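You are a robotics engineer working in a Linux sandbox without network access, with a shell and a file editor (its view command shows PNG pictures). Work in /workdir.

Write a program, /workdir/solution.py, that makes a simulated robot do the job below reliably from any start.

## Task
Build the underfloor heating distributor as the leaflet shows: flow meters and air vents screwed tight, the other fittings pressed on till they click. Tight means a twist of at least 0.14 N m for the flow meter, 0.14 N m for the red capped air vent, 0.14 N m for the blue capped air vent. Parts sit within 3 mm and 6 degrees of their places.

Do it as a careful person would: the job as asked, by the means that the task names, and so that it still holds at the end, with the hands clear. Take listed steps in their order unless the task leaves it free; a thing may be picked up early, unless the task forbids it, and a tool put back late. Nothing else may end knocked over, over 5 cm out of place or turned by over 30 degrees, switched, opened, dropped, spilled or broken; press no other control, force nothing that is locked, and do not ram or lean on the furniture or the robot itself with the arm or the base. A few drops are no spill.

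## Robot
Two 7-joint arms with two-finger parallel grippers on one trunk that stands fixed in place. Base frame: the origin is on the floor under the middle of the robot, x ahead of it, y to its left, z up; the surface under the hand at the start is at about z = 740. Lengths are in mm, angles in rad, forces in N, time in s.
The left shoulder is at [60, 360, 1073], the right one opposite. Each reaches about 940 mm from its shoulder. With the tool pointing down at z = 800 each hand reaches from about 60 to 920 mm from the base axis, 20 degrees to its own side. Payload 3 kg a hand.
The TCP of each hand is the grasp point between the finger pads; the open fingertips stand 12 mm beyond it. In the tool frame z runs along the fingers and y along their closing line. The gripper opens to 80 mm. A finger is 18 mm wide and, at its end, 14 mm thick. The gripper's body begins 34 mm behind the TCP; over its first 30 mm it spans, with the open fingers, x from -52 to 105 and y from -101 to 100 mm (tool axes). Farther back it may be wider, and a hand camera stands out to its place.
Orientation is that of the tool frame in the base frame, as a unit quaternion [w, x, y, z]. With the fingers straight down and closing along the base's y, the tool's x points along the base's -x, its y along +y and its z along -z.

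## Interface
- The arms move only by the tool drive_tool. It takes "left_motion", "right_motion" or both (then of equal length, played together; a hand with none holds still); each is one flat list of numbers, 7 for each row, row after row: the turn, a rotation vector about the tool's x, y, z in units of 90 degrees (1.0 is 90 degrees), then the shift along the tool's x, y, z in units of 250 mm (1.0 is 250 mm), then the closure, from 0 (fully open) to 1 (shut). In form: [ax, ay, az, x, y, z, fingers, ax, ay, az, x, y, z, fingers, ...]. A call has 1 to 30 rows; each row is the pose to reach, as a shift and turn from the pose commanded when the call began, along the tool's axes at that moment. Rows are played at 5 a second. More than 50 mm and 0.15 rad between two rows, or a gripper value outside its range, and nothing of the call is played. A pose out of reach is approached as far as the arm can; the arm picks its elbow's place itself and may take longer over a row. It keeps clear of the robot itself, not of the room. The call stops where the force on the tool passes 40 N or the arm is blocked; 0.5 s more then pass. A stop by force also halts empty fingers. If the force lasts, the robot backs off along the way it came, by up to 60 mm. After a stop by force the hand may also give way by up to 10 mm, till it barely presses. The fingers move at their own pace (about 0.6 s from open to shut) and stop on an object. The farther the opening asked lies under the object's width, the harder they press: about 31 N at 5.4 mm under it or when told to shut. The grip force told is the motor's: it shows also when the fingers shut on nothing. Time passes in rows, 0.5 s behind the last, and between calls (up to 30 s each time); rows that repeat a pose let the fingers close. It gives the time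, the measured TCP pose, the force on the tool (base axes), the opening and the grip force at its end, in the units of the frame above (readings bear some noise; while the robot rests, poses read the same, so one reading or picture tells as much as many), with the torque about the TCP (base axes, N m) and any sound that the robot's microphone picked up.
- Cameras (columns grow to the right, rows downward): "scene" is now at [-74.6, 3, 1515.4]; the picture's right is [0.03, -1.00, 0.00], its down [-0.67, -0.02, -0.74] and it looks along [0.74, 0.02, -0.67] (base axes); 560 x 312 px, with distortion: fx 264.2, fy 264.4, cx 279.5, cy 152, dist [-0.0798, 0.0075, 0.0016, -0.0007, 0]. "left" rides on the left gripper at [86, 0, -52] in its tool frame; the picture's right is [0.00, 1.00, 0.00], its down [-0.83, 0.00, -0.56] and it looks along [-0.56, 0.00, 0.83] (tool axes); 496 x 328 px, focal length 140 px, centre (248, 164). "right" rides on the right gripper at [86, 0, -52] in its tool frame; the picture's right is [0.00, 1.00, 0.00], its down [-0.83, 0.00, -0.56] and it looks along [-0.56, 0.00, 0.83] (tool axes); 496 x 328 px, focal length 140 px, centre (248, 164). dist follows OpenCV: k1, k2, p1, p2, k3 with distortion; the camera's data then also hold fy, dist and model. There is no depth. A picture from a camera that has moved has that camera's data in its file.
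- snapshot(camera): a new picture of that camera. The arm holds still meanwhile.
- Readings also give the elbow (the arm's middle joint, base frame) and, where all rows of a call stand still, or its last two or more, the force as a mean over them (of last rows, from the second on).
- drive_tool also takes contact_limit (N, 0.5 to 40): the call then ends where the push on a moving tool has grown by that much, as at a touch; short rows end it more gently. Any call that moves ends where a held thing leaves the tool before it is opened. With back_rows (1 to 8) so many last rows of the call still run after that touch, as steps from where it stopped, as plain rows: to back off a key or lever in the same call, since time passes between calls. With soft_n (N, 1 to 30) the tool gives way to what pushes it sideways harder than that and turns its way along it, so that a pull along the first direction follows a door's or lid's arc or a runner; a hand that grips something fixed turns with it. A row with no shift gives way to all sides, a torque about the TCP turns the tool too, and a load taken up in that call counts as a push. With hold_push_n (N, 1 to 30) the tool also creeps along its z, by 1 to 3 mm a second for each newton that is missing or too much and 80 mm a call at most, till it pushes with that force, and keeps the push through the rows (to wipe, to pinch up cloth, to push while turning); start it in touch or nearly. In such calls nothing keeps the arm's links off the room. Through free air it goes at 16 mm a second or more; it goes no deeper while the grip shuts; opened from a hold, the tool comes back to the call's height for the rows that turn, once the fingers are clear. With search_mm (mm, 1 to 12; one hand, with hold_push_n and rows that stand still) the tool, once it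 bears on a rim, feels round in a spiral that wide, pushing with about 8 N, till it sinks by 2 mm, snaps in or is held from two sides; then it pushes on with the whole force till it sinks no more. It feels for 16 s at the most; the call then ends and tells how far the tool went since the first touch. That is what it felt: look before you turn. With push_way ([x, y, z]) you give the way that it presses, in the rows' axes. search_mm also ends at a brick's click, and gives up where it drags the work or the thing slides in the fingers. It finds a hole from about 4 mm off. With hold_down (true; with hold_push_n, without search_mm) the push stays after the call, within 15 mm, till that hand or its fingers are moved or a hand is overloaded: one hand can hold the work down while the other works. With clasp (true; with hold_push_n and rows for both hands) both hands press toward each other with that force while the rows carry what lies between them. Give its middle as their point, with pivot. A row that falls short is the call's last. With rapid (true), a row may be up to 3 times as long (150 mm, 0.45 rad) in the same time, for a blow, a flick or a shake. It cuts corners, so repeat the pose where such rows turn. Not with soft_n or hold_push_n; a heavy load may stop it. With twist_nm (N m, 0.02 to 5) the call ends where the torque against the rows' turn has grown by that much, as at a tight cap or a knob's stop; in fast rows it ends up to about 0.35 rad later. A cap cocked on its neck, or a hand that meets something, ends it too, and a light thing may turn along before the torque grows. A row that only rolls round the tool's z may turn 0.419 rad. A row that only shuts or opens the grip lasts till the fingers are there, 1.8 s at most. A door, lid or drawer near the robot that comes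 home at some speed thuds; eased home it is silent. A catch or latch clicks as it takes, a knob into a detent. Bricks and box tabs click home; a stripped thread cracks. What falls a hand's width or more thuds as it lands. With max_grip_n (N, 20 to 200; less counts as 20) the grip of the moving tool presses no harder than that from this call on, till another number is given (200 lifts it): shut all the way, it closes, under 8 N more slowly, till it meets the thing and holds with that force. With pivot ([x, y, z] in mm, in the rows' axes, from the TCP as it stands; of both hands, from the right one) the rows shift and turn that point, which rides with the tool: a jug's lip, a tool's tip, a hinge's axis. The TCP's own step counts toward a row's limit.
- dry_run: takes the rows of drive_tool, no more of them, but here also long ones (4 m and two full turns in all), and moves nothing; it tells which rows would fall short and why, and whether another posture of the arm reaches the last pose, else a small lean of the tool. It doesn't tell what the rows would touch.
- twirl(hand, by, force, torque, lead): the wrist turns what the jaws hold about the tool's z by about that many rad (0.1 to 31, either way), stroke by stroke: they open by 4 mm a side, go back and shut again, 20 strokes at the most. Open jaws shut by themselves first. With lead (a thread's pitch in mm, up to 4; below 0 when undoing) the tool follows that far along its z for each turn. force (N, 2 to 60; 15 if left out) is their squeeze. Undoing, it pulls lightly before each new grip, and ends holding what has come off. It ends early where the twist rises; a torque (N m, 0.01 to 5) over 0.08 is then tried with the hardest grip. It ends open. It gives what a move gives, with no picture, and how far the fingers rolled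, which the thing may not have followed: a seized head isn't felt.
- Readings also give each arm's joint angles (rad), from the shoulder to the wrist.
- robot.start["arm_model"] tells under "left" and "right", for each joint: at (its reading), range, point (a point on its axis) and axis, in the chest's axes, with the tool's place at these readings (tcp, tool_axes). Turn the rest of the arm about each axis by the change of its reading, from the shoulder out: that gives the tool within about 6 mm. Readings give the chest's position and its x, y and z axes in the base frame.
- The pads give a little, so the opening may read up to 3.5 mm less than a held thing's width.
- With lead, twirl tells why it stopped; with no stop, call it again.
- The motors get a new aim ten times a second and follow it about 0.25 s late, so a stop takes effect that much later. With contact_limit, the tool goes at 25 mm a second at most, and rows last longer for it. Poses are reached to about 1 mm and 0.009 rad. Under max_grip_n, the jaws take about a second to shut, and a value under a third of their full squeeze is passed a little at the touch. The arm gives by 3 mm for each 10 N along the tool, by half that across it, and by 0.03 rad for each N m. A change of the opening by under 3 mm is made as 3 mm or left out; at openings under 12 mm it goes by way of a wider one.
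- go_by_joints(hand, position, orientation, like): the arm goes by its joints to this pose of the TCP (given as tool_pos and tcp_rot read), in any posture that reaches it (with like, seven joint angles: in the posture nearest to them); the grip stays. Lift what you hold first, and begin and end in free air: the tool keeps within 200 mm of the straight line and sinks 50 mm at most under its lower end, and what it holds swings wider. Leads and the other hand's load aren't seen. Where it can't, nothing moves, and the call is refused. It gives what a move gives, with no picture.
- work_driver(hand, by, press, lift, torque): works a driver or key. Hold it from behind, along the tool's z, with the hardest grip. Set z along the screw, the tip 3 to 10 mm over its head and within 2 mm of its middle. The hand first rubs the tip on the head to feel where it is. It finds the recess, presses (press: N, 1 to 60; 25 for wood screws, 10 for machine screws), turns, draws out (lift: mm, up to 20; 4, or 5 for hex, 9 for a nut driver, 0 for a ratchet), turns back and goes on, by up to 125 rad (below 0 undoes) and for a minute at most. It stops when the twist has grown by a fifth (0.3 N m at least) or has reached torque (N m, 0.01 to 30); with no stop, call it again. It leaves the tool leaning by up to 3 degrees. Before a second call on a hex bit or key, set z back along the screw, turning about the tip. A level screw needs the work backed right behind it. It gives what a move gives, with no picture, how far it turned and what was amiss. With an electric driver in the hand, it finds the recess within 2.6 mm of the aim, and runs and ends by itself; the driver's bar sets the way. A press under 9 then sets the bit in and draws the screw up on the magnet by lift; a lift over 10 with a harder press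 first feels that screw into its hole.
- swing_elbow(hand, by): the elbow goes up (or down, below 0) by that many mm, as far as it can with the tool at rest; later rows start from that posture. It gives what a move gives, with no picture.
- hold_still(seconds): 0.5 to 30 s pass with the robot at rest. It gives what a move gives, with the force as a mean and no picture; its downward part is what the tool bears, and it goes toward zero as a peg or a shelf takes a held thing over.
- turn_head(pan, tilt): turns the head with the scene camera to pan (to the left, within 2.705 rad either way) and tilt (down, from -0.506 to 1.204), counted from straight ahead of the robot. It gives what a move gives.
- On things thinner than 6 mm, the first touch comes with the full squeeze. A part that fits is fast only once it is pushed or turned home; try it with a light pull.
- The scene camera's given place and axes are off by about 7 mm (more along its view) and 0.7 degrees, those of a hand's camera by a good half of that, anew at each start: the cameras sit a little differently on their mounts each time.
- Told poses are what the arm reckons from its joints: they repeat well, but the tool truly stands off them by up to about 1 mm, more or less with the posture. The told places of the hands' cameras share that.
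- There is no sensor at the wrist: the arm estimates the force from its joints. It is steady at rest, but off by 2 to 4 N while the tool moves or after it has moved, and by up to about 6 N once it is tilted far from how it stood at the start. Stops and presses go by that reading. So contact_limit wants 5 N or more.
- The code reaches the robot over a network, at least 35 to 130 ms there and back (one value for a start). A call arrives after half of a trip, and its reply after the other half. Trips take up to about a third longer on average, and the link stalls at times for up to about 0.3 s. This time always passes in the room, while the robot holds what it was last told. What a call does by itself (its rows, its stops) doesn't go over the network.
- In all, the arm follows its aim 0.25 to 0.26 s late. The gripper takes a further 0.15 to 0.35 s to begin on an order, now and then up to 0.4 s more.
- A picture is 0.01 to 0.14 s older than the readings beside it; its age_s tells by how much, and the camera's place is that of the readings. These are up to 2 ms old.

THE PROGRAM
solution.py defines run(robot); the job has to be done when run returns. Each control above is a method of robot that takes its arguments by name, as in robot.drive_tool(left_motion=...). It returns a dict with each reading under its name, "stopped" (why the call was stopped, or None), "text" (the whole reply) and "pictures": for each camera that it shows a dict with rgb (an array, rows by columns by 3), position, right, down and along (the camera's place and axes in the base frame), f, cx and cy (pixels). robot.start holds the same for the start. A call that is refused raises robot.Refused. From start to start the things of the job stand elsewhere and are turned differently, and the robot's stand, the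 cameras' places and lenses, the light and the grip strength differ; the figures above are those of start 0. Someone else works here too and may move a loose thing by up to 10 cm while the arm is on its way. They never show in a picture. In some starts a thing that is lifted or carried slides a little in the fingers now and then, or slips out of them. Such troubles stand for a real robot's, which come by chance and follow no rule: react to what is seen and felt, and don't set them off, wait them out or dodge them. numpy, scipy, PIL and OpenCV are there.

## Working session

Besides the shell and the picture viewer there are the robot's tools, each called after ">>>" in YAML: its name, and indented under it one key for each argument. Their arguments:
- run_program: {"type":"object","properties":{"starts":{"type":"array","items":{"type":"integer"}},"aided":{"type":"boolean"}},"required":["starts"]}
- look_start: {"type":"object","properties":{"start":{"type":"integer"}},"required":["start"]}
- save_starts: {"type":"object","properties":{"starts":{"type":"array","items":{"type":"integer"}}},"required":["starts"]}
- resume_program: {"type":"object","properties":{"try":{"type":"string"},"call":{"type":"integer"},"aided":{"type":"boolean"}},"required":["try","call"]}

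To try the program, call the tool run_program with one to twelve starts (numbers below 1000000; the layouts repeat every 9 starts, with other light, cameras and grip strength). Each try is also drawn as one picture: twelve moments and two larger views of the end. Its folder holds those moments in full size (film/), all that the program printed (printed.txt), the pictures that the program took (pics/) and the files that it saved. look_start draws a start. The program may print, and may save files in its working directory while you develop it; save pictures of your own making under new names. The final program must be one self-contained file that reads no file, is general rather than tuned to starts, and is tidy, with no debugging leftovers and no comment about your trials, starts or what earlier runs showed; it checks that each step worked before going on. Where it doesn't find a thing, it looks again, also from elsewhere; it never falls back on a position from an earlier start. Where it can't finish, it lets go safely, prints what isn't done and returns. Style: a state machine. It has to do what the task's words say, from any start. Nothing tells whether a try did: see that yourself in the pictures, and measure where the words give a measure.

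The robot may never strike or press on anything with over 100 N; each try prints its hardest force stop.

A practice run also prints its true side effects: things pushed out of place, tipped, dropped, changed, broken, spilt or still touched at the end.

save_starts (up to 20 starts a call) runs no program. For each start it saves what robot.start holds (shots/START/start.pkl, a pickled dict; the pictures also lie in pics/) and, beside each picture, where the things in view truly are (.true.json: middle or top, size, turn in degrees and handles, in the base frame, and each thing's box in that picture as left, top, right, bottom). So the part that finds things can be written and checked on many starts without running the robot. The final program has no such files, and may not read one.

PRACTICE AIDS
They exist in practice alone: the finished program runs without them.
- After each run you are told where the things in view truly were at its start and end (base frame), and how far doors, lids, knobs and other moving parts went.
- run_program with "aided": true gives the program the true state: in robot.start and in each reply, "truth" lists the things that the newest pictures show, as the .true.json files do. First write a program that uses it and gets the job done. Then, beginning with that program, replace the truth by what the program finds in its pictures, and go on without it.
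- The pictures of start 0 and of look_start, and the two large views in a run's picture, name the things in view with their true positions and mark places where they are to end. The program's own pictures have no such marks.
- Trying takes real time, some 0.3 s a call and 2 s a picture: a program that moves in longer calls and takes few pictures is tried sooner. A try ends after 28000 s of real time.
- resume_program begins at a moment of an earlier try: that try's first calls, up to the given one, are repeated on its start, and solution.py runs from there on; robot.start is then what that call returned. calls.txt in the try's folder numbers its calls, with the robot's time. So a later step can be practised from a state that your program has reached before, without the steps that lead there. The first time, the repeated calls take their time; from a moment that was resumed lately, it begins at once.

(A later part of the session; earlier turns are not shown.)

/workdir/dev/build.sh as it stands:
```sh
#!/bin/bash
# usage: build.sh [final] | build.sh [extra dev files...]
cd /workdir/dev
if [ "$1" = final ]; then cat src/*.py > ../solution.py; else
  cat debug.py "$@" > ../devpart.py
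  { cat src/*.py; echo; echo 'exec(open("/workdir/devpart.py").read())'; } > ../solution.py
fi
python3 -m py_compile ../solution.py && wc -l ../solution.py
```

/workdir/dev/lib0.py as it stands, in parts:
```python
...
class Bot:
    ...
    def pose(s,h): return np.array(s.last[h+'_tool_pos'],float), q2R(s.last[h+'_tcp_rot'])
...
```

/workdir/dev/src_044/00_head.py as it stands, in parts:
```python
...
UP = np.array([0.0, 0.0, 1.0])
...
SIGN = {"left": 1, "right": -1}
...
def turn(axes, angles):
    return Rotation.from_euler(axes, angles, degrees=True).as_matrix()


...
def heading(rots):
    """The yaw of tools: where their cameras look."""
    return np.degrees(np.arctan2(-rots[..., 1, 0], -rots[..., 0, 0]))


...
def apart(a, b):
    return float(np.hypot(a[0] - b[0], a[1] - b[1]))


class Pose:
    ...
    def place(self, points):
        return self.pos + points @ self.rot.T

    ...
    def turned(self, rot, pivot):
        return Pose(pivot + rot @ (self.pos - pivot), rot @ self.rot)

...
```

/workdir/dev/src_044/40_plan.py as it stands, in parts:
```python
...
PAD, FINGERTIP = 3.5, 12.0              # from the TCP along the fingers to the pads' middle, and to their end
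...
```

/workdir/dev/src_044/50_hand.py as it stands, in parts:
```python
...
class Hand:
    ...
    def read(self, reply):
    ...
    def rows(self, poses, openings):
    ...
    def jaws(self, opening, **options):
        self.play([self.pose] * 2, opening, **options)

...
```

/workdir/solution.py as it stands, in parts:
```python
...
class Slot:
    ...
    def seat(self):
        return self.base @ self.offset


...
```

View /workdir/runs/044_start120/film.png

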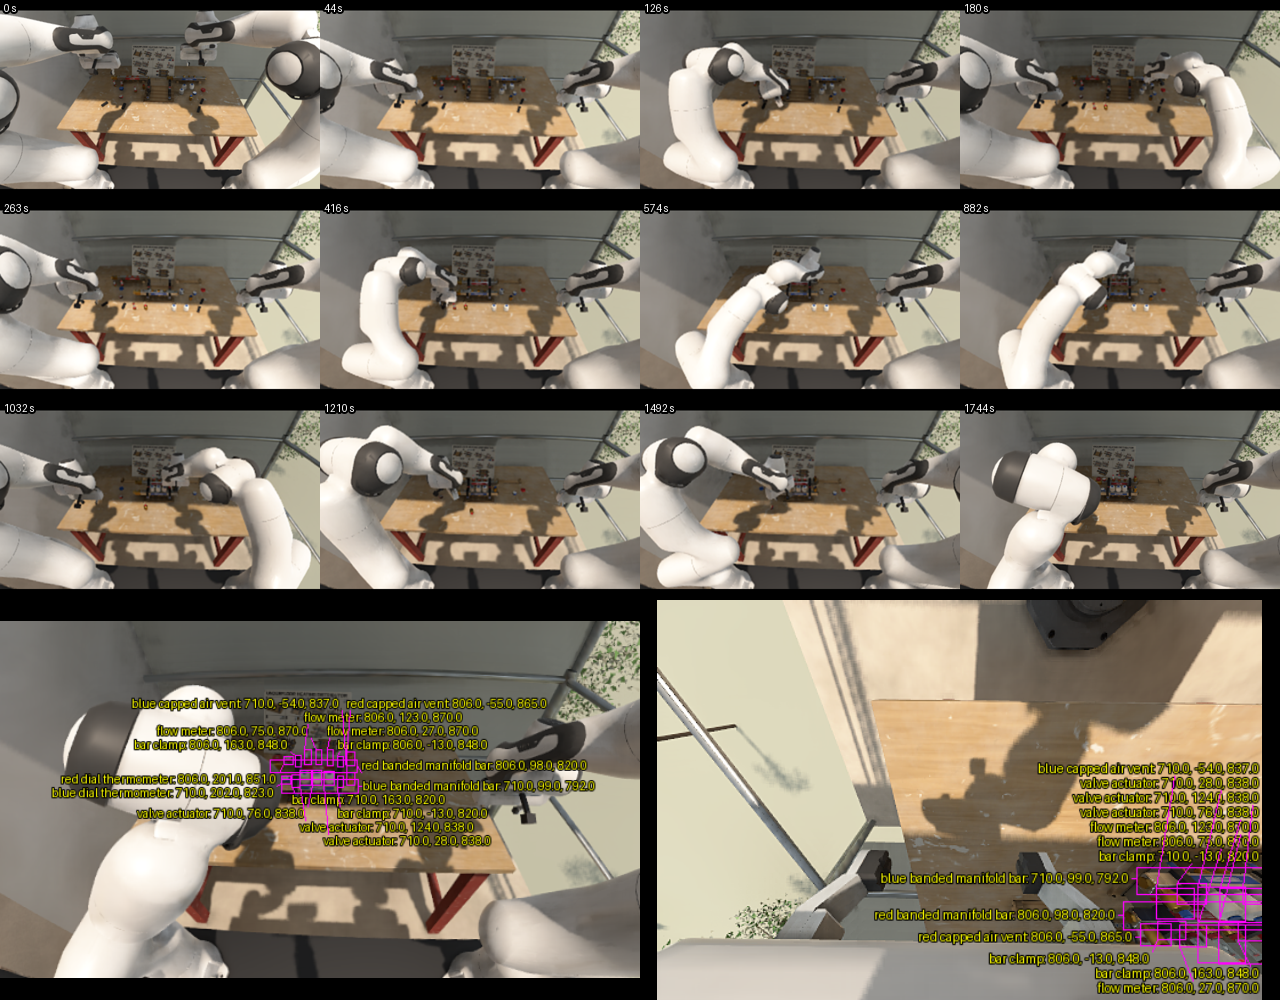

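View /workdir/v/wheels.png

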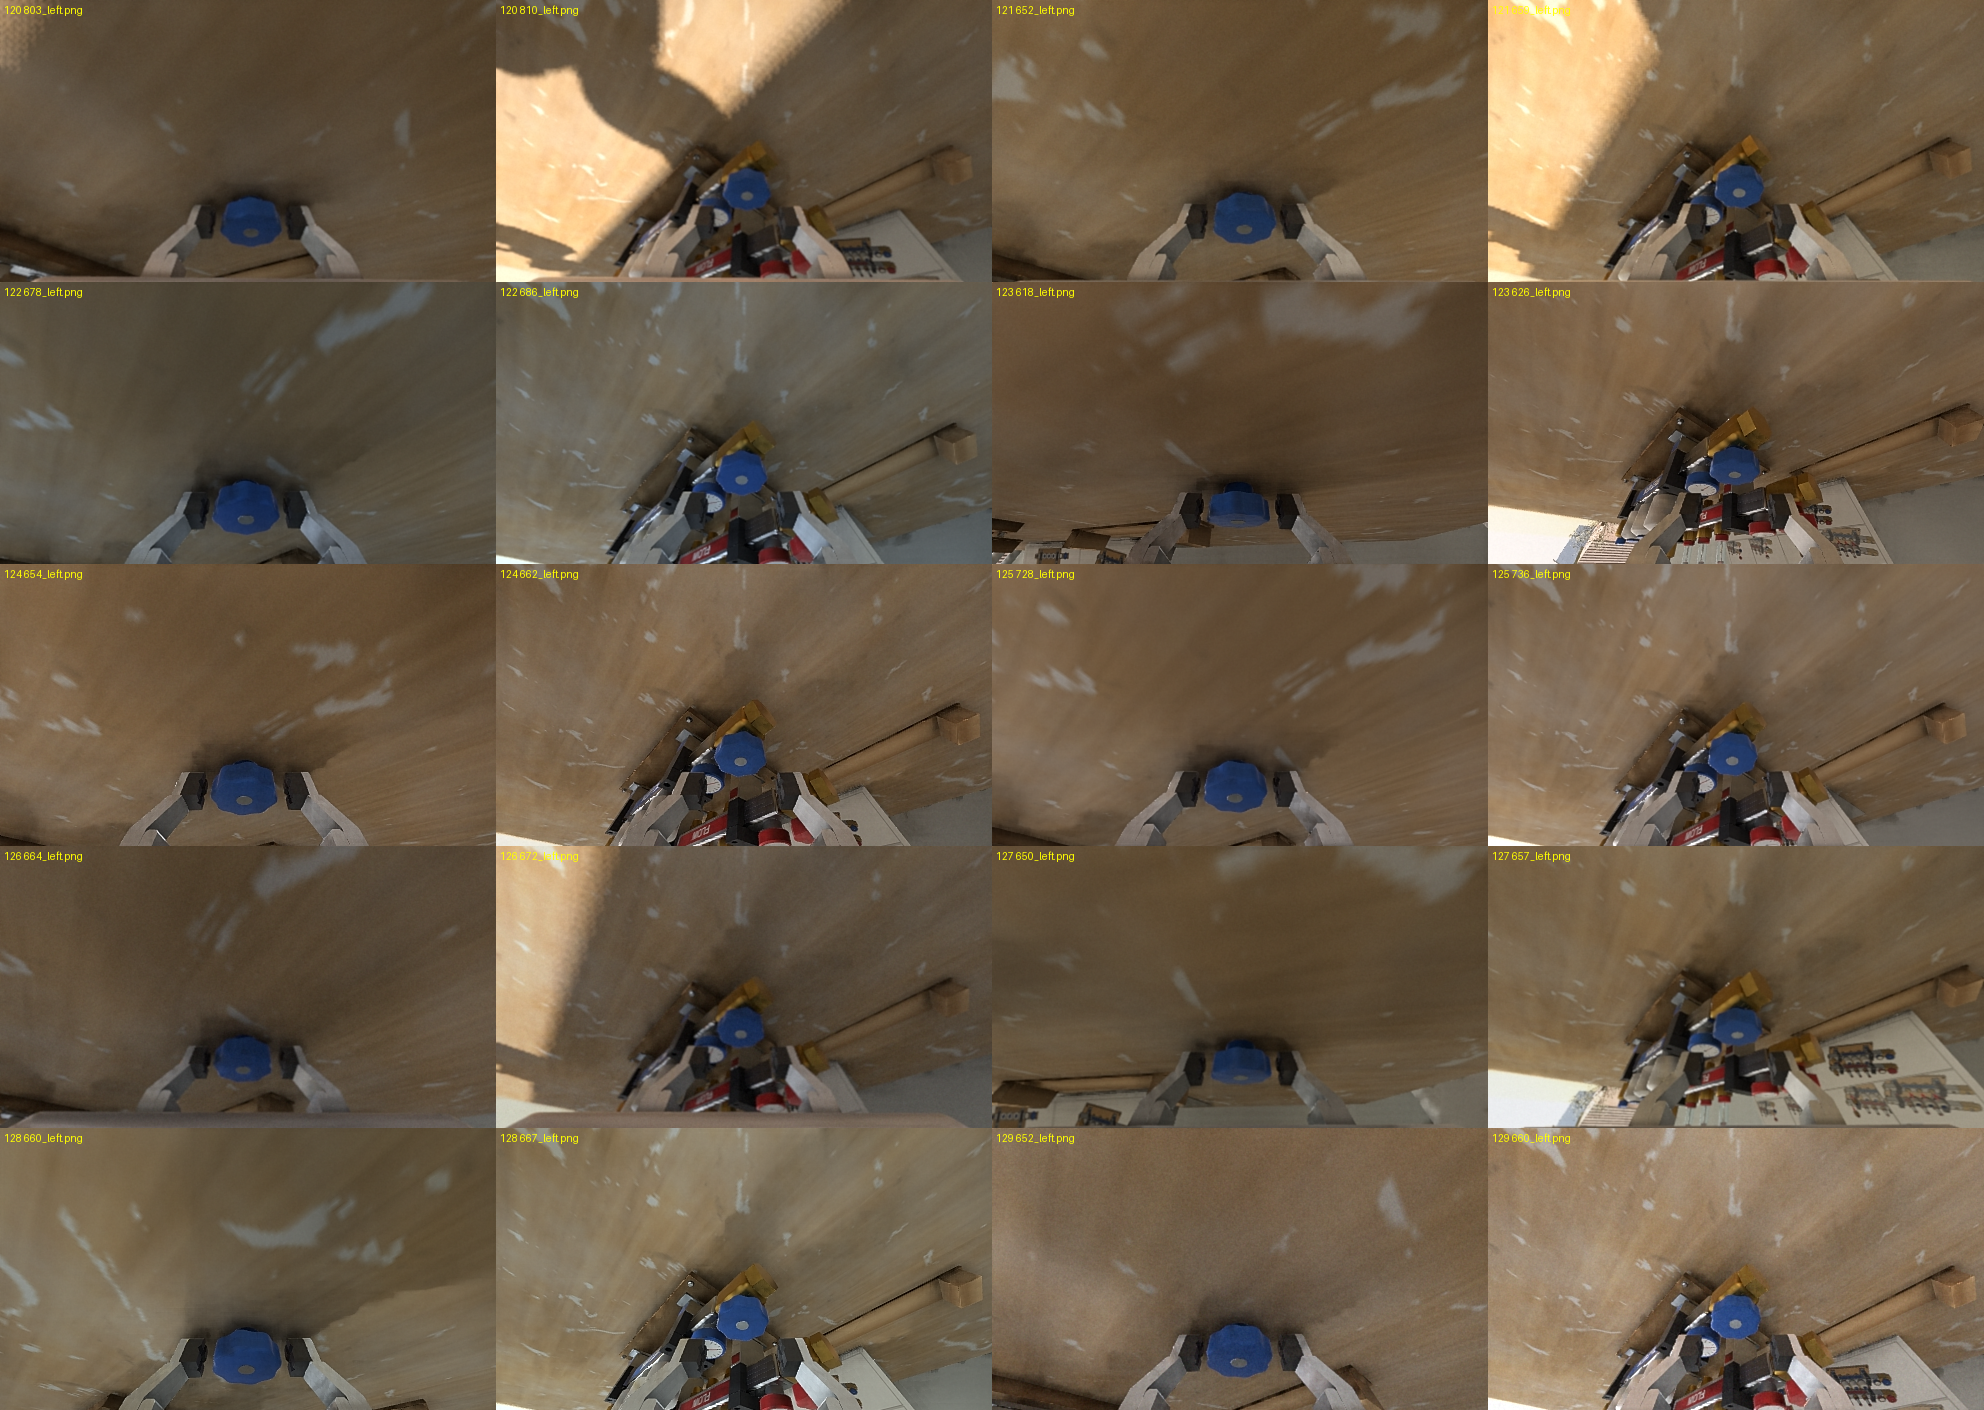

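```bash
cd /workdir; tail -12 runs/044_start120/calls.txt | cut -c1-200; python3 - <<'EOF'
from PIL import Image, ImageDraw
import glob
W=Image.new('RGB',(400*5,300*4))
for i,s in enumerate(range(120,130)):
    pics=sorted(glob.glob('/workdir/runs/044_start%d/pics/*.png'%s))
    for j,p in enumerate((pics[-6],pics[-5])):
        im=Image.open(p).convert('RGB').crop((148,120,388,300)).resize((400,300),Image.LANCZOS); ImageDraw.Draw(im).text((4,4),'%d %s'%(s,p.split('/')[-1]),fill=(255,255,0))
        W.paste(im,(400*(i%5),300*(2*(i//5)+j)))
W.save('/workdir/v/wheels.png')
EOF
```

```text
740 1720.9 s drive_tool
741 1721.1 s snapshot
742 1725.1 s drive_tool
743 1725.2 s snapshot
744 1727.2 s drive_tool
745 1730.2 s drive_tool
746 1734.3 s drive_tool
747 1737.5 s drive_tool
748 1738.8 s drive_tool
749 1740.3 s drive_tool
750 1740.4 s snapshot
751 1743.7 s drive_tool
```

View /workdir/v/wheels.png

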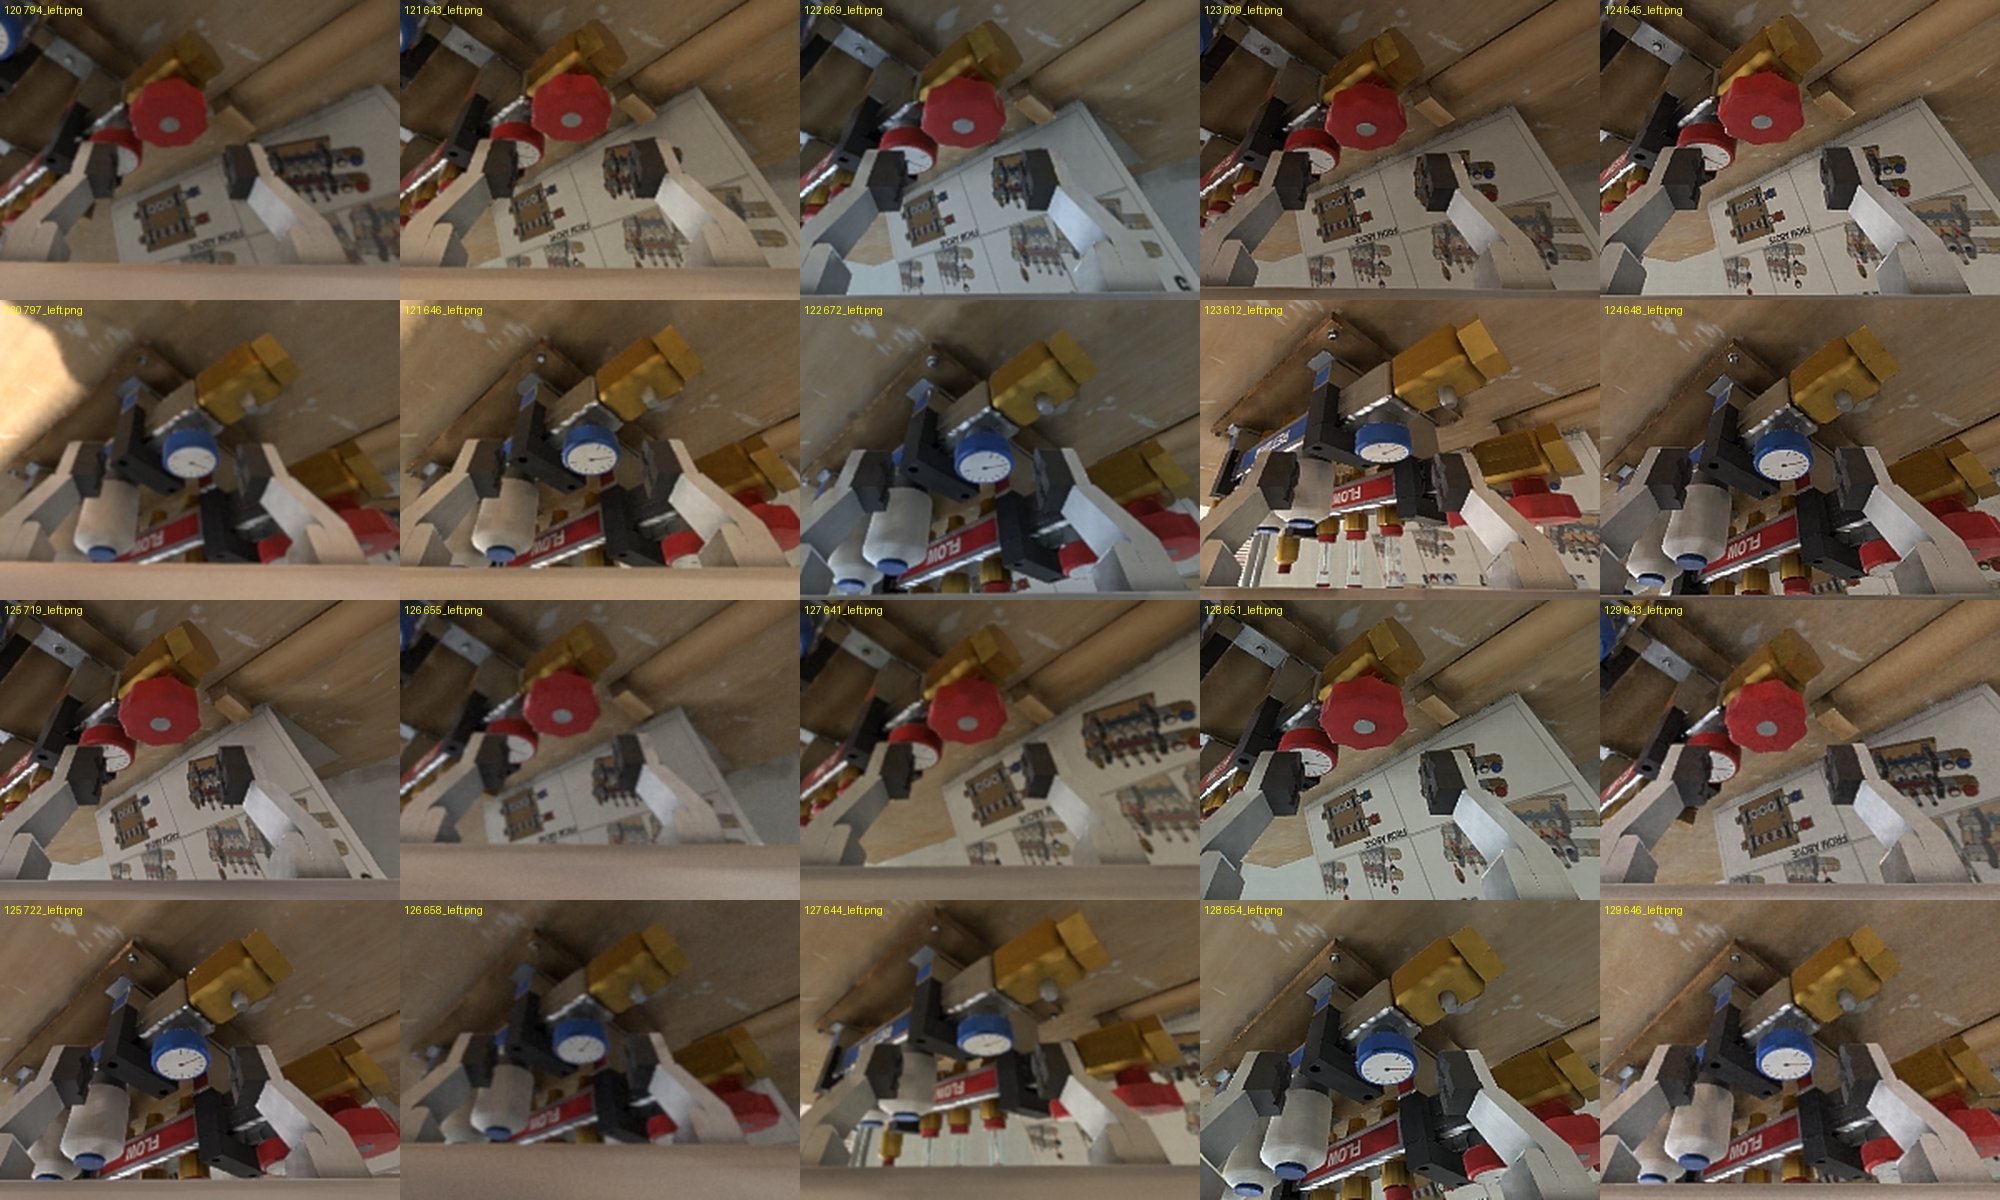

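```bash
cd /workdir/dev; cp ../solution.py /workdir/dev/solution_044.py; cat h1.py; python3 - <<'EOF'
import re,glob
allv=[]
for f in sorted(glob.glob('/workdir/runs/043_*/log.txt')):
    cur=[];out=[];base=0
    for l in open(f):
        if ' SCREW ' in l and 'drive' in l:
            tz=float(re.search(r'Tz (\S+)',l)[1])
            if 'twist_nm' in l: cur.append((round(base-tz,2),round(-tz,2),'torque grew' in l))
            base=tz
        if ' SCREW ' in l and 'rise' in l:
            out.append((max(c[1] for c in cur[-3:]),all(c[2] for c in cur[-3:]),len(cur),l.split()[-1])); cur=[]
    print(f[-16:-8],out); allv+=[o[0] for o in out]
print(min(allv),sorted(allv)[len(allv)//2],max(allv))
EOF
```

```text
# ======== drop harness (development only)
class Hn: todo = None; drop = False; part = None; c0 = 0; rng = None; results = []; steps = []
_plan, _carry, _find = Builder.plan, Builder.carry, Builder.find
def truth_of(part):
    near = [t for t in D.truth if part.name.split()[-1] in t['name'] and apart(t['centre'], part.middle) < 25]
    return ['%s tilt %s' % (t['centre'], t['tilt']) for t in near]
def close(self, verdict):
    if Hn.part:
        line = '%s %s %s calls %d truth %s' % (verdict, Hn.part.name, Hn.steps, D.calls - Hn.c0, truth_of(Hn.part)); L('RESULT', line); Hn.part = None
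        Hn.results.append(verdict)
def plan(self):
    w = self.world; self.misses = []
    if Hn.todo is None:
        Hn.rng = np.random.default_rng(int(abs(self.hands['left'].mount[0]) * 1e4))
        Hn.todo = [w.loose[i] for i in Hn.rng.permutation(len(w.loose)) if w.loose[i].name not in BARS]
    urgent = [p for p in w.loose if not stands(p)]
    if w.missing or urgent:
        if self.slot_tries < 16:
            if w.missing: return _plan(self)
            self.move = self.clearing_move(urgent)
            if self.move:
                self.slot_tries += 1; m = self.move; Hn.steps.append('%s%s%d>%d' % ('' if m.part is Hn.part else '*', 'R' if m.rough else '', m.part.tilt, (m.place @ m.grip.inverse()).tilt)); return State.PICK
        close(self, 'FAIL')
        for p in urgent: w.loose.remove(p); w.rests.append(p)
        w.missing.clear()
    close(self, 'ok')
    self.slot_tries = self.all_tries = 0; self.failed = []
    while Hn.todo and D.calls < 620:
        part = Hn.todo.pop()
        self.move = part in w.loose and self.clearing_move([part])
        if self.move and self.move.part is part:
            Hn.drop, Hn.part, Hn.c0, Hn.steps = True, part, D.calls, []; return State.PICK
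    print('harness', Hn.results); self.move = None
    return State.END
def carry(self):
    if not Hn.drop: return _carry(self)
    Hn.drop = False; h = self.hand; part = h.part
    share = Hn.rng.uniform(0.3, 1); over = h.pose.shifted(share * flat(self.move.place.pos - h.pose.pos))
    over = over.at_height(self.world.table + 125); h.travel(self.world, over)
    for lean in Hn.rng.permutation([50, 70, 95, -50, -70, -95] if part.name != 'clamp' and 'therm' not in part.name and 'wheel' not in part.name else [70, 95, 110, -70, -95, -110]).tolist() + [30]:
        goal = Pose(over.pos, tool(float(heading(over.rot)), lean)); goal = goal.at_height(self.world.table + 130)
        if ease(self.world, self.world.terrain(part), h.side, Pose(goal.pos[None], goal.rot[None]), 60)[0] > -9 and ease(self.world, self.world.terrain(part), h.side, Pose(goal.pos[None] - 15 * UP, goal.rot[None]), 60)[0] > -9 and h.first_miss(stepped([h.pose, goal], 30)) is None: break
    h.play(stepped([h.pose, goal], 30)); L('DROP', part.name, 'lean', lean, T_(part)); h.part = None; h.jaws(75); h.play(stepped([h.pose, over], 30))
    self.world.lose(part); self.move = None
    return State.PLAN
def find(self):
    lost = list(self.world.missing); Hn.steps.append('F')
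    try: return _find(self)
    except Hopeless: self.slot_tries = 16; return State.PLAN
    finally:
        for p in lost: L('FOUND' if p in self.world.loose else 'NOTFOUND', T_(p), 'middle', p.middle, 'truth', truth_of(p))
Builder.plan, Builder.carry, Builder.find = plan, carry, find
start110 [(0.2, True, 12, '0.6'), (0.06, True, 13, '0.6'), (-0.01, True, 12, '-0.0'), (0.18, True, 12, '-0.4'), (0.25, True, 12, '0.1')]
start111 [(0.12, True, 12, '0.4'), (0.1, True, 12, '0.5'), (0.21, True, 12, '0.6'), (0.29, True, 12, '-0.5'), (0.21, True, 12, '-0.1')]
start112 [(0.12, True, 12, '1.0'), (0.18, True, 13, '0.2'), (0.46, True, 14, '2.4'), (0.17, True, 12, '0.0'), (0.26, True, 12, '-0.5')]
start113 [(0.37, True, 15, '-0.3'), (0.41, True, 13, '0.1'), (0.32, True, 12, '0.6'), (0.23, True, 12, '-0.1'), (0.19, True, 12, '0.1')]
start114 [(0.16, True, 12, '-0.2'), (0.27, True, 13, '-1.0'), (0.06, True, 12, '0.1'), (0.18, True, 12, '-0.1'), (0.2, True, 12, '-0.9')]
start115 [(0.16, True, 12, '0.5'), (0.02, True, 13, '-0.6'), (0.07, True, 12, '0.4'), (0.13, True, 12, '0.3'), (0.17, True, 12, '-0.1'), (0.15, True, 3, '0.2')]
start116 [(0.14, True, 12, '0.8'), (0.16, True, 13, '0.6'), (0.23, True, 13, '-0.2'), (0.22, True, 12, '-0.9'), (0.3, True, 12, '-0.6')]
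start117 [(0.26, True, 12, '-0.0'), (0.26, True, 14, '0.5'), (0.08, True, 12, '1.2'), (0.17, True, 12, '-0.1'), (0.06, True, 12, '-0.6')]
start118 [(0.25, True, 12, '0.3'), (0.09, True, 13, '-1.2'), (-0.0, True, 12, '0.2'), (0.48, True, 12, '0.0'), (0.54, True, 12, '0.2')]
start119 [(0.11, True, 12, '0.4'), (0.08, True, 13, '0.2'), (0.4, True, 12, '-0.5'), (0.02, True, 12, '0.3'), (0.13, True, 12, '0.2')]
-0.01 0.18 0.54
```

```bash
cd /workdir/dev; cat screws.py | head -30; python3 - <<'EOF'
import re
for run,k in (('043_start110',2),('043_start118',2),('043_start119',3)):
    blocks=[];cur=[]
    for l in open('/workdir/runs/%s/log.txt'%run):
        if ' SCREW ' in l and 'drive' in l: cur.append(l)
        if ' SCREW ' in l and 'rise' in l: blocks.append(cur);cur=[]
    print(run)
    for l in blocks[k][-14:]:
        if ' drive ' in l and ('twist' in l or 'max_grip' in l): print('  ',re.sub(r'\s+',' ',l).split('drive')[1][:150].replace("the torque grew by the amount asked",'TORQUE'))
EOF
```

```text
import re,sys,glob
for f in sorted(sum((glob.glob('/workdir/runs/%s*/log.txt'%a) for a in sys.argv[1:]),[])):
    yaw=None
    for l in open(f):
        m=re.search(r'MOVE (\w+) (.*?) \[',l)
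        if m: name=m.group(2); tot=0; out=[]
        m=re.search(r'drive \w \d+ (\{.*?\})? *\[(.*?)\] \[(.*?)\] o (\S+) F \[(.*?)\] Tz (\S+) (.*)',l)
        if m:
            y=float(m.group(3).split()[0])
            if 'twist' in (m.group(1) or ''):
                tot+=yaw-y
                if 'stopped' in m.group(7): out.append('%d:%s/T%s'%(tot,m.group(1).split()[-1][:-1],m.group(6)))
            yaw=y
        m=re.search(r'SCREW +rise (\S+)',l)
        if m: print(f.split('/')[-2][-7:],name,'total %d'%tot,'rise',m.group(1),' '.join(out))
043_start110
    l 3 {'max_grip_n': 200} [804.1 22.1 888.3] [30.2 19.9 0.1] o 14.3 F [-1.6, 1.7, -0.7] Tz 0.03 
    l 18 {'twist_nm': 0.44} [805.4 23.8 887.6] [-90.1 20.1 0.4] o 14.3 F [0.8, 0.9, -0.2] Tz 0.01 
    l 3 {'max_grip_n': 200} [804.6 21.7 887.3] [30.2 20.2 -0.2] o 14.3 F [2.9, -1.4, -0.2] Tz 0.21 
    l 18 {'twist_nm': 0.44} [805.4 24.5 886.8] [-89.9 20. -0. ] o 14.3 F [1.2, 0.0, -2.4] Tz 0.08 
    l 3 {'max_grip_n': 200} [804.6 22.8 887.1] [30.2 20.4 -0.1] o 14.3 F [0.1, 0.4, -0.1] Tz 0.12 
    l 18 {'twist_nm': 0.22} [804.7 23. 886.9] [-38.8 20.3 -0.1] o 14.0 F [-1.5, -0.5, -0.3] Tz 0.01 ['stopped in row 11 (left hand): the torque grew by t
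    l 3 {'max_grip_n': 200} [805.1 22.6 886.9] [30.2 20.1 -0.2] o 14.3 F [2.1, -2.6, -0.6] Tz 0.09 
    l 18 {'twist_nm': 0.22} [805.4 23.5 886.9] [14.5 20. 0. ] o 14.0 F [1.3, -0.9, -1.5] Tz 0.08 ['stopped in row 3 (left hand): the torque grew by the a
    l 3 {'max_grip_n': 200} [804.5 22.4 886.7] [30.2 20. -0.3] o 14.3 F [0.9, 0.6, -1.0] Tz 0.05 
    l 18 {'twist_nm': 0.22} [804.5 21.3 886.8] [28.2 20. -0.2] o 14.3 F [-0.1, -1.9, -0.1] Tz 0.03 ['stopped in row 2 (left hand): the torque grew by the
043_start118
    l 3 {'max_grip_n': 200} [806.8 24. 887. ] [45.2 19.5 0. ] o 13.8 F [-0.1, 0.6, 0.6] Tz -0.02 
    l 18 {'twist_nm': 0.44} [806.2 22.5 886.8] [-75.4 19.6 0.2] o 13.8 F [-0.8, -4.4, 0.5] Tz 0.09 
    l 3 {'max_grip_n': 200} [807.4 23.9 887.6] [44.7 19.2 0.1] o 13.8 F [-0.2, -0.7, 1.4] Tz 0.09 
    l 18 {'twist_nm': 0.44} [806. 22.5 887.2] [-75.3 19.3 -0.1] o 13.8 F [-0.7, -3.1, 1.7] Tz -0.04 
    l 3 {'max_grip_n': 200} [806.9 23.8 886.7] [44.9 19.3 0.1] o 13.8 F [-0.6, -1.6, 0.5] Tz -0.04 
    l 18 {'twist_nm': 0.22} [806.6 23.6 886.4] [-11.9 19.6 -0. ] o 13.8 F [-1.0, -1.9, 1.8] Tz 0.05 ['stopped in row 10 (left hand): the torque grew by t
    l 3 {'max_grip_n': 200} [807.3 23.9 886.5] [45. 18.9 0. ] o 14.0 F [-0.7, -0.4, 1.8] Tz 0.04 
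    l 18 {'twist_nm': 0.22} [807.2 23.9 886.5] [43.7 19.2 -0. ] o 14.3 F [-0.5, -0.2, 3.2] Tz 0.0 ['stopped in row 2 (left hand): the torque grew by the 
    l 3 {'max_grip_n': 200} [806.4 23.3 886.4] [45.2 19.8 0.1] o 14.0 F [-0.5, -1.3, 0.6] Tz 0.05 
    l 18 {'twist_nm': 0.22} [805.7 24.2 886.4] [-73.9 20. 0.1] o 14.0 F [-1.4, -3.1, 0.3] Tz 0.09 ['stopped in row 18 (left hand): the torque grew by the
043_start119
    r 3 {'max_grip_n': 200} [ 711. -155.3 842.9] [119.5 0.6 -0.1] o 28.6 F [0.6, -1.5, 2.1] Tz 0.21 
    r 18 {'twist_nm': 0.44} [ 710.5 -154.8 842.4] [-0.8 0.6 0. ] o 28.6 F [-2.6, 0.3, 0.6] Tz 0.09 
    r 3 {'max_grip_n': 200} [ 710.6 -154.8 842.2] [119.2 0.2 0.1] o 28.4 F [-0.4, -0.4, -0.4] Tz 0.3 
    r 18 {'twist_nm': 0.44} [ 710.8 -154.9 841.7] [-1. 0.2 0.1] o 28.4 F [0.0, 0.6, -0.6] Tz 0.17 
    r 3 {'max_grip_n': 200} [ 710.6 -154.9 842.1] [119.2 0.3 0.3] o 28.4 F [-1.9, 0.8, 0.6] Tz 0.18 
    r 18 {'twist_nm': 0.22} [ 710.8 -154.9 841.9] [77.3 0.3 0.2] o 28.4 F [0.2, 1.6, 0.8] Tz 0.15 ['stopped in row 8 (right hand): the torque grew by the
    r 3 {'max_grip_n': 200} [ 710.6 -154.9 842.4] [119.6 0.5 0. ] o 28.4 F [1.6, 1.3, 0.2] Tz 0.16 
    r 18 {'twist_nm': 0.22} [ 710.6 -154.9 842.4] [113.7 0.6 -0. ] o 28.4 F [0.0, 2.4, 0.8] Tz -0.02 ['stopped in row 3 (right hand): the torque grew by 
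    r 3 {'max_grip_n': 200} [ 711.1 -155.9 842.6] [119.5 0.5 0. ] o 28.6 F [1.0, 0.4, 0.5] Tz 0.18 
    r 18 {'twist_nm': 0.22} [ 711. -156.1 842.6] [112.7 0.5 -0.1] o 28.6 F [-0.7, 0.8, 0.7] Tz 0.2 ['stopped in row 3 (right hand): the torque grew by th
```

```bash
cd /workdir/dev; grep -n "SCREW.*rise" ../runs/043_start118/log.txt ../runs/043_start110/log.txt | cut -c1-100; cat > tq.py <<'EOF'

def run(robot):
    side = min(SIGN, key=lambda s: robot.start[s + '_opening'])
    hand = Hand(robot, side); hand.asked = 0
    axis = hand.pose.place(PAD * UP); start = hand.pose; width = hand.opening
    print(side, width, robot.start[side + '_finger_force'], heading(start.rot))
    def at(a): return start.turned(turn('z', a), axis)
    base = 60 if heading(start.rot) * SIGN[side] < -30 else 0
    def go(a, b, o):
        poses = [at(x) for x in np.linspace(a, b, int(abs(b - a) / 7) + 2)[1:]]
        r = robot.drive_tool(**hand.rows(poses + poses[-1:] * 2, [o] * (len(poses) + 2))); hand.asked = o; hand.read(r)
        return r[side + '_ft_torque'][2]
    hand.jaws(width + 9); go(0, base, width + 9)
    res = {0: [], 1: []}
    for rep in range(4):
        for shut in (0, 1):
            if shut: hand.jaws(0, max_grip_n=200)
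            row = [go(base - 12 * k, base - 12 * k - 12, 0 if shut else width + 9) for k in range(4)]
            res[shut] += row; print(shut, row)
            hand.jaws(width + 9); go(base - 48, base, width + 9)
    print('open %.3f +- %.3f shut %.3f +- %.3f twist %.3f' % (np.mean(res[0]), np.std(res[0]), np.mean(res[1]), np.std(res[1]), np.mean(res[0]) - np.mean(res[1])))
    pic = robot.snapshot(camera=side)
    print([(t['centre'], t['yaw']) for t in pic.get('truth', []) if apart(t['centre'], axis) < 10])
EOF
./build.sh tq.py; grep "CHECK.*look.*flow" ../runs/043_start118/log.txt | cut -c1-220
```

```text
../runs/043_start118/log.txt:396:  538.9 c238 SCREW    rise 0.3
../runs/043_start118/log.txt:473:  689.8 c295 SCREW    rise -1.2
../runs/043_start118/log.txt:539:  827.4 c344 SCREW    rise 0.2
../runs/043_start118/log.txt:705: 1054.2 c442 SCREW    rise 0.0
../runs/043_start118/log.txt:787: 1208.8 c499 SCREW    rise 0.2
../runs/043_start110/log.txt:389:  510.0 c233 SCREW    rise 0.6
../runs/043_start110/log.txt:458:  647.5 c285 SCREW    rise 0.6
../runs/043_start110/log.txt:525:  788.1 c335 SCREW    rise -0.0
../runs/043_start110/log.txt:691: 1019.3 c433 SCREW    rise -0.4
../runs/043_start110/log.txt:796: 1203.7 c503 SCREW    rise 0.1
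2004 ../solution.py
  541.7 c241 CHECK       look 66 flow meter [806.0, -72.0] z840.0 tilt 0 yaw -90.0
  543.9 c243 CHECK       look 67 flow meter [806.0, -72.0] z840.0 tilt 0 yaw -90.0
  545.6 c245 CHECK       look 68 flow meter [806.0, -72.0] z840.0 tilt 0 yaw -90.0
  693.6 c298 CHECK       look 73 flow meter [806.0, -24.0] z840.0 tilt 0 yaw -111.0 flow meter [806.0, -72.0] z840.0 tilt 0 yaw -90.0
  830.2 c347 CHECK       look 78 flow meter [806.0, -25.0] z840.0 tilt 0 yaw -112.0 flow meter [806.0, 23.0] z840.0 tilt 0 yaw -117.0
```

>>> resume_program:
  try: "043_start118"
  call: 344
  aided: true

```text
start 118: the program ran to its end; ended at 911 s after 55 calls; force stops 0; side effects: none; picture: runs/045_start118/film.png
truly, at the start (base frame, mm): red banded manifold bar middle [930.0, 259.0, 778.0], turned -90.0 degrees; blue banded manifold bar middle [930.0, -266.0, 778.0], turned -90.0 degrees; bar clamp middle [681.0, 322.0, 747.0], turned -118.0 degrees; bar clamp middle [687.0, 383.0, 747.0], turned -119.0 degrees; bar clamp middle [598.0, -256.0, 747.0], turned -86.0 degrees; bar clamp middle [596.0, -377.0, 747.0], turned -115.0 degrees; flow meter middle [724.0, 259.0, 769.0], turned -112.0 degrees; flow meter middle [860.0, 299.0, 769.0], turned -88.0 degrees; flow meter middle [841.0, 363.0, 769.0], turned -109.0 degrees; valve actuator middle [754.0, -201.0, 765.0], turned -108.0 degrees; valve actuator middle [839.0, -314.0, 765.0], turned -112.0 degrees; valve actuator middle [844.0, -381.0, 765.0], turned -66.0 degrees; red capped air vent middle [841.0, 179.0, 764.0], turned -54.0 degrees; blue capped air vent middle [676.0, -242.0, 764.0], turned -112.0 degrees; red dial thermometer middle [759.0, 330.0, 751.0], turned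 -90.0 degrees; blue dial thermometer middle [664.0, -300.0, 751.0], turned -83.0 degrees
truly, at the end (base frame, mm): red banded manifold bar middle [806.0, -2.0, 820.0], turned -90.0 degrees; blue banded manifold bar middle [710.0, -1.0, 792.0], turned -90.0 degrees; bar clamp middle [806.0, 63.0, 848.0], turned -90.0 degrees; bar clamp middle [710.0, 63.0, 820.0], turned -90.0 degrees; bar clamp middle [710.0, -113.0, 820.0], turned -90.0 degrees; bar clamp middle [806.0, -113.0, 848.0], turned -90.0 degrees; flow meter middle [806.0, -25.0, 870.0], turned -112.0 degrees; flow meter middle [806.0, -73.0, 870.0], turned -90.0 degrees; flow meter middle [806.0, 23.0, 870.0], turned -117.0 degrees; valve actuator middle [754.0, -201.0, 765.0], turned -108.0 degrees; valve actuator middle [583.0, -145.0, 765.0], turned -107.0 degrees; valve actuator middle [844.0, -381.0, 765.0], turned -66.0 degrees; red capped air vent middle [583.0, 126.0, 764.0], turned -46.0 degrees; blue capped air vent middle [676.0, -242.0, 764.0], turned -112.0 degrees; blue dial thermometer middle [664.0, -300.0, 751.0], turned -83.0 degrees; red handwheel middle [770.0, -441.0, 751.0], turned -90.0 degrees
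left 14.0 35.9 -73.89521277349581
0 [-0.12, 0.04, 0.12, 0.03]
1 [0.23, 0.15, 0.27, 0.17]
0 [0.07, 0.01, 0.09, -0.04]
1 [0.35, 0.13, 0.23, 0.19]
0 [-0.13, -0.13, -0.12, -0.05]
1 [0.33, 0.09, 0.28, 0.23]
0 [-0.17, -0.08, -0.13, -0.23]
1 [0.44, 0.19, 0.27, 0.17]
open -0.053 +- 0.099 shut 0.233 +- 0.087 twist -0.285
[([806.0, 23.0, 870.0], -117.0)]
```

```bash
cd /workdir/dev; grep -n "SCREW.*rise" ../runs/043_start119/log.txt | cut -c1-100; grep "CHECK.*look.*capped" ../runs/043_start119/log.txt | cut -c1-220; sed -i 's/base = 60 if.*/base = 0/; s/for rep in range(4)/for rep in range(3)/' tq.py; ./build.sh tq.py
```

```text
394:  510.6 c236 SCREW    rise 0.4
463:  648.3 c288 SCREW    rise 0.2
530:  787.4 c338 SCREW    rise -0.5
704: 1023.9 c440 SCREW    rise 0.3
805: 1203.1 c508 SCREW    rise 0.2
 1027.2 c443 CHECK       look 96 blue capped ai [710.0, -155.0] z812.0 tilt 0 yaw -86.0
 1206.1 c511 CHECK       look 104 red capped air [806.0, -155.0] z840.0 tilt 0 yaw -96.0
2004 ../solution.py
```

>>> resume_program:
  try: "043_start119"
  call: 440
  aided: true

```text
start 119: the program ran to its end; ended at 1086 s after 42 calls; force stops 0; side effects: none; picture: runs/046_start119/film.png
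truly, at the start (base frame, mm): red banded manifold bar middle [930.0, 258.0, 778.0], turned -90.0 degrees; blue banded manifold bar middle [930.0, -267.0, 778.0], turned -90.0 degrees; bar clamp middle [560.0, 254.0, 747.0], turned -105.0 degrees; bar clamp middle [564.0, 328.0, 747.0], turned -60.0 degrees; bar clamp middle [689.0, -292.0, 747.0], turned -74.0 degrees; bar clamp middle [631.0, -473.0, 747.0], turned -113.0 degrees; flow meter middle [835.0, 139.0, 769.0], turned -78.0 degrees; flow meter middle [849.0, 243.0, 769.0], turned -121.0 degrees; flow meter middle [848.0, 378.0, 769.0], turned -58.0 degrees; valve actuator middle [828.0, -186.0, 765.0], turned -123.0 degrees; valve actuator middle [738.0, -198.0, 765.0], turned -87.0 degrees; valve actuator middle [858.0, -429.0, 765.0], turned -69.0 degrees; red capped air vent middle [755.0, 197.0, 764.0], turned -126.0 degrees; blue capped air vent middle [650.0, -234.0, 764.0], turned -88.0 degrees; red dial thermometer middle [801.0, 320.0, 751.0], turned -81.0 degrees; blue dial thermometer middle [795.0, -263.0, 751.0], turned -126.0 degrees
truly, at the end (base frame, mm): red banded manifold bar middle [806.0, -3.0, 820.0], turned -90.0 degrees; blue banded manifold bar middle [710.0, -1.0, 792.0], turned -90.0 degrees; bar clamp middle [806.0, 63.0, 848.0], turned -90.0 degrees; bar clamp middle [710.0, 63.0, 820.0], turned -90.0 degrees; bar clamp middle [710.0, -113.0, 820.0], turned -90.0 degrees; bar clamp middle [806.0, -113.0, 848.0], turned -90.0 degrees; flow meter middle [806.0, -26.0, 870.0], turned -68.0 degrees; flow meter middle [806.0, -74.0, 870.0], turned -118.0 degrees; flow meter middle [806.0, 22.0, 870.0], turned -54.0 degrees; valve actuator middle [710.0, -24.0, 838.0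], turned -128.0 degrees; valve actuator middle [710.0, -72.0, 838.0], turned -107.0 degrees; valve actuator middle [711.0, 24.0, 838.0], turned -112.0 degrees; red capped air vent middle [755.0, 197.0, 764.0], turned -126.0 degrees; blue capped air vent middle [710.0, -154.0, 837.0], turned -90.0 degrees; red dial thermometer middle [801.0, 320.0, 751.0], turned -81.0 degrees; blue dial thermometer middle [795.0, -263.0, 751.0], turned -126.0 degrees
right 28.6 39.8 112.68385433011527
0 [0.14, 0.16, 0.11, 0.17]
1 [0.46, 0.59, 0.83, 0.52]
0 [0.31, 0.18, 0.3, 0.18]
1 [0.41, 0.59, 0.9, 0.6]
0 [0.09, 0.2, 0.03, 0.23]
1 [0.56, 0.45, 0.78, 0.43]
open 0.175 +- 0.077 shut 0.593 +- 0.155 twist -0.418
[([710.0, -154.0, 837.0], -90.0)]
```

```bash
cd /workdir/dev; ./build.sh final; cmp ../solution.py solution_044.py && echo same; cat > t65.py <<'EOF'
import re,sys,glob
import numpy as np
res={}
for f in sorted(sum((glob.glob('/workdir/runs/%s*/log.txt'%a) for a in sys.argv[1:]),[])):
    name=None; out=[]
    for l in open(f):
        m=re.search(r'MOVE (\w+) (.*?) \[(.*?)\]',l)
        if m: name=m.group(2); pos=np.array(m.group(3).split(),float); y0=h0=h1=hp=None; screwed=False
        m=re.search(r'drive \w \d+ (\{.*?\})? *\[(.*?)\] \[(.*?)\] o (\S+)',l)
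        if m:
            yaw=float(m.group(3).split()[0]); hp=np.array(m.group(2).split(),float)
            if ' PICK ' in l and 'max_grip' in l: h0=yaw
            if ' INSERT ' in l: h1=yaw
            if ' SCREW ' in l: screwed=True; seat=hp
        if ' look ' in l and name and name.split()[-1] in ('meter','vent'):
            ts=[(np.array([float(a),float(b)]),float(y)) for a,b,y in re.findall(r'\[(\S+), (\S+)\] z\S+ tilt \S+ yaw (\S+)',l)]
            if ts and ' PICK ' in l: y0=min(ts,key=lambda t:np.hypot(*(t[0]-pos[:2])))[1]
            if ts and ' CHECK ' in l and screwed and None not in (y0,h0,h1):
                y1=min(ts,key=lambda t:np.hypot(*(t[0]-seat[:2])))[1]
                over=(y0+h1-h0-y1+180)%360-180; out.append('%s %.0f'%(name.split()[-1],over)); res.setdefault(name.split()[-1],[]).append(round(over)); screwed=False
    print(f.split('/')[-2],out)
for k,v in res.items(): print(k,sorted(v))
EOF
python3 t65.py 043
```

```text
2002 ../solution.py
same
043_start110 ['meter -4', 'meter -4', 'meter -3', 'vent -5', 'vent -2']
043_start111 ['meter 3', 'meter 2', 'meter 1', 'vent -2', 'vent -5']
043_start112 ['meter -1', 'meter 2', 'meter 30', 'vent -2', 'vent -5']
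043_start113 ['meter 0', 'meter -2', 'meter -1', 'vent -6', 'vent -4']
043_start114 ['meter -2', 'meter -1', 'meter -2', 'vent -4', 'vent -7']
043_start115 ['meter -1', 'meter -4', 'meter -4', 'vent -5', 'vent -5', 'vent 1']
043_start116 ['meter -2', 'meter 2', 'meter -2', 'vent -4', 'vent -5']
043_start117 ['meter -6', 'meter 0', 'meter -2', 'vent -4', 'vent 57']
043_start118 ['meter 4', 'meter -3', 'meter 1', 'vent -3', 'vent -2']
043_start119 ['meter -0', 'meter -2', 'meter 2', 'vent -3', 'vent -5']
meter [-6, -4, -4, -4, -4, -3, -3, -2, -2, -2, -2, -2, -2, -2, -1, -1, -1, -1, 0, 0, 0, 1, 1, 2, 2, 2, 2, 3, 4, 30]
vent [-7, -6, -5, -5, -5, -5, -5, -5, -5, -4, -4, -4, -4, -3, -3, -2, -2, -2, -2, 1, 57]
```

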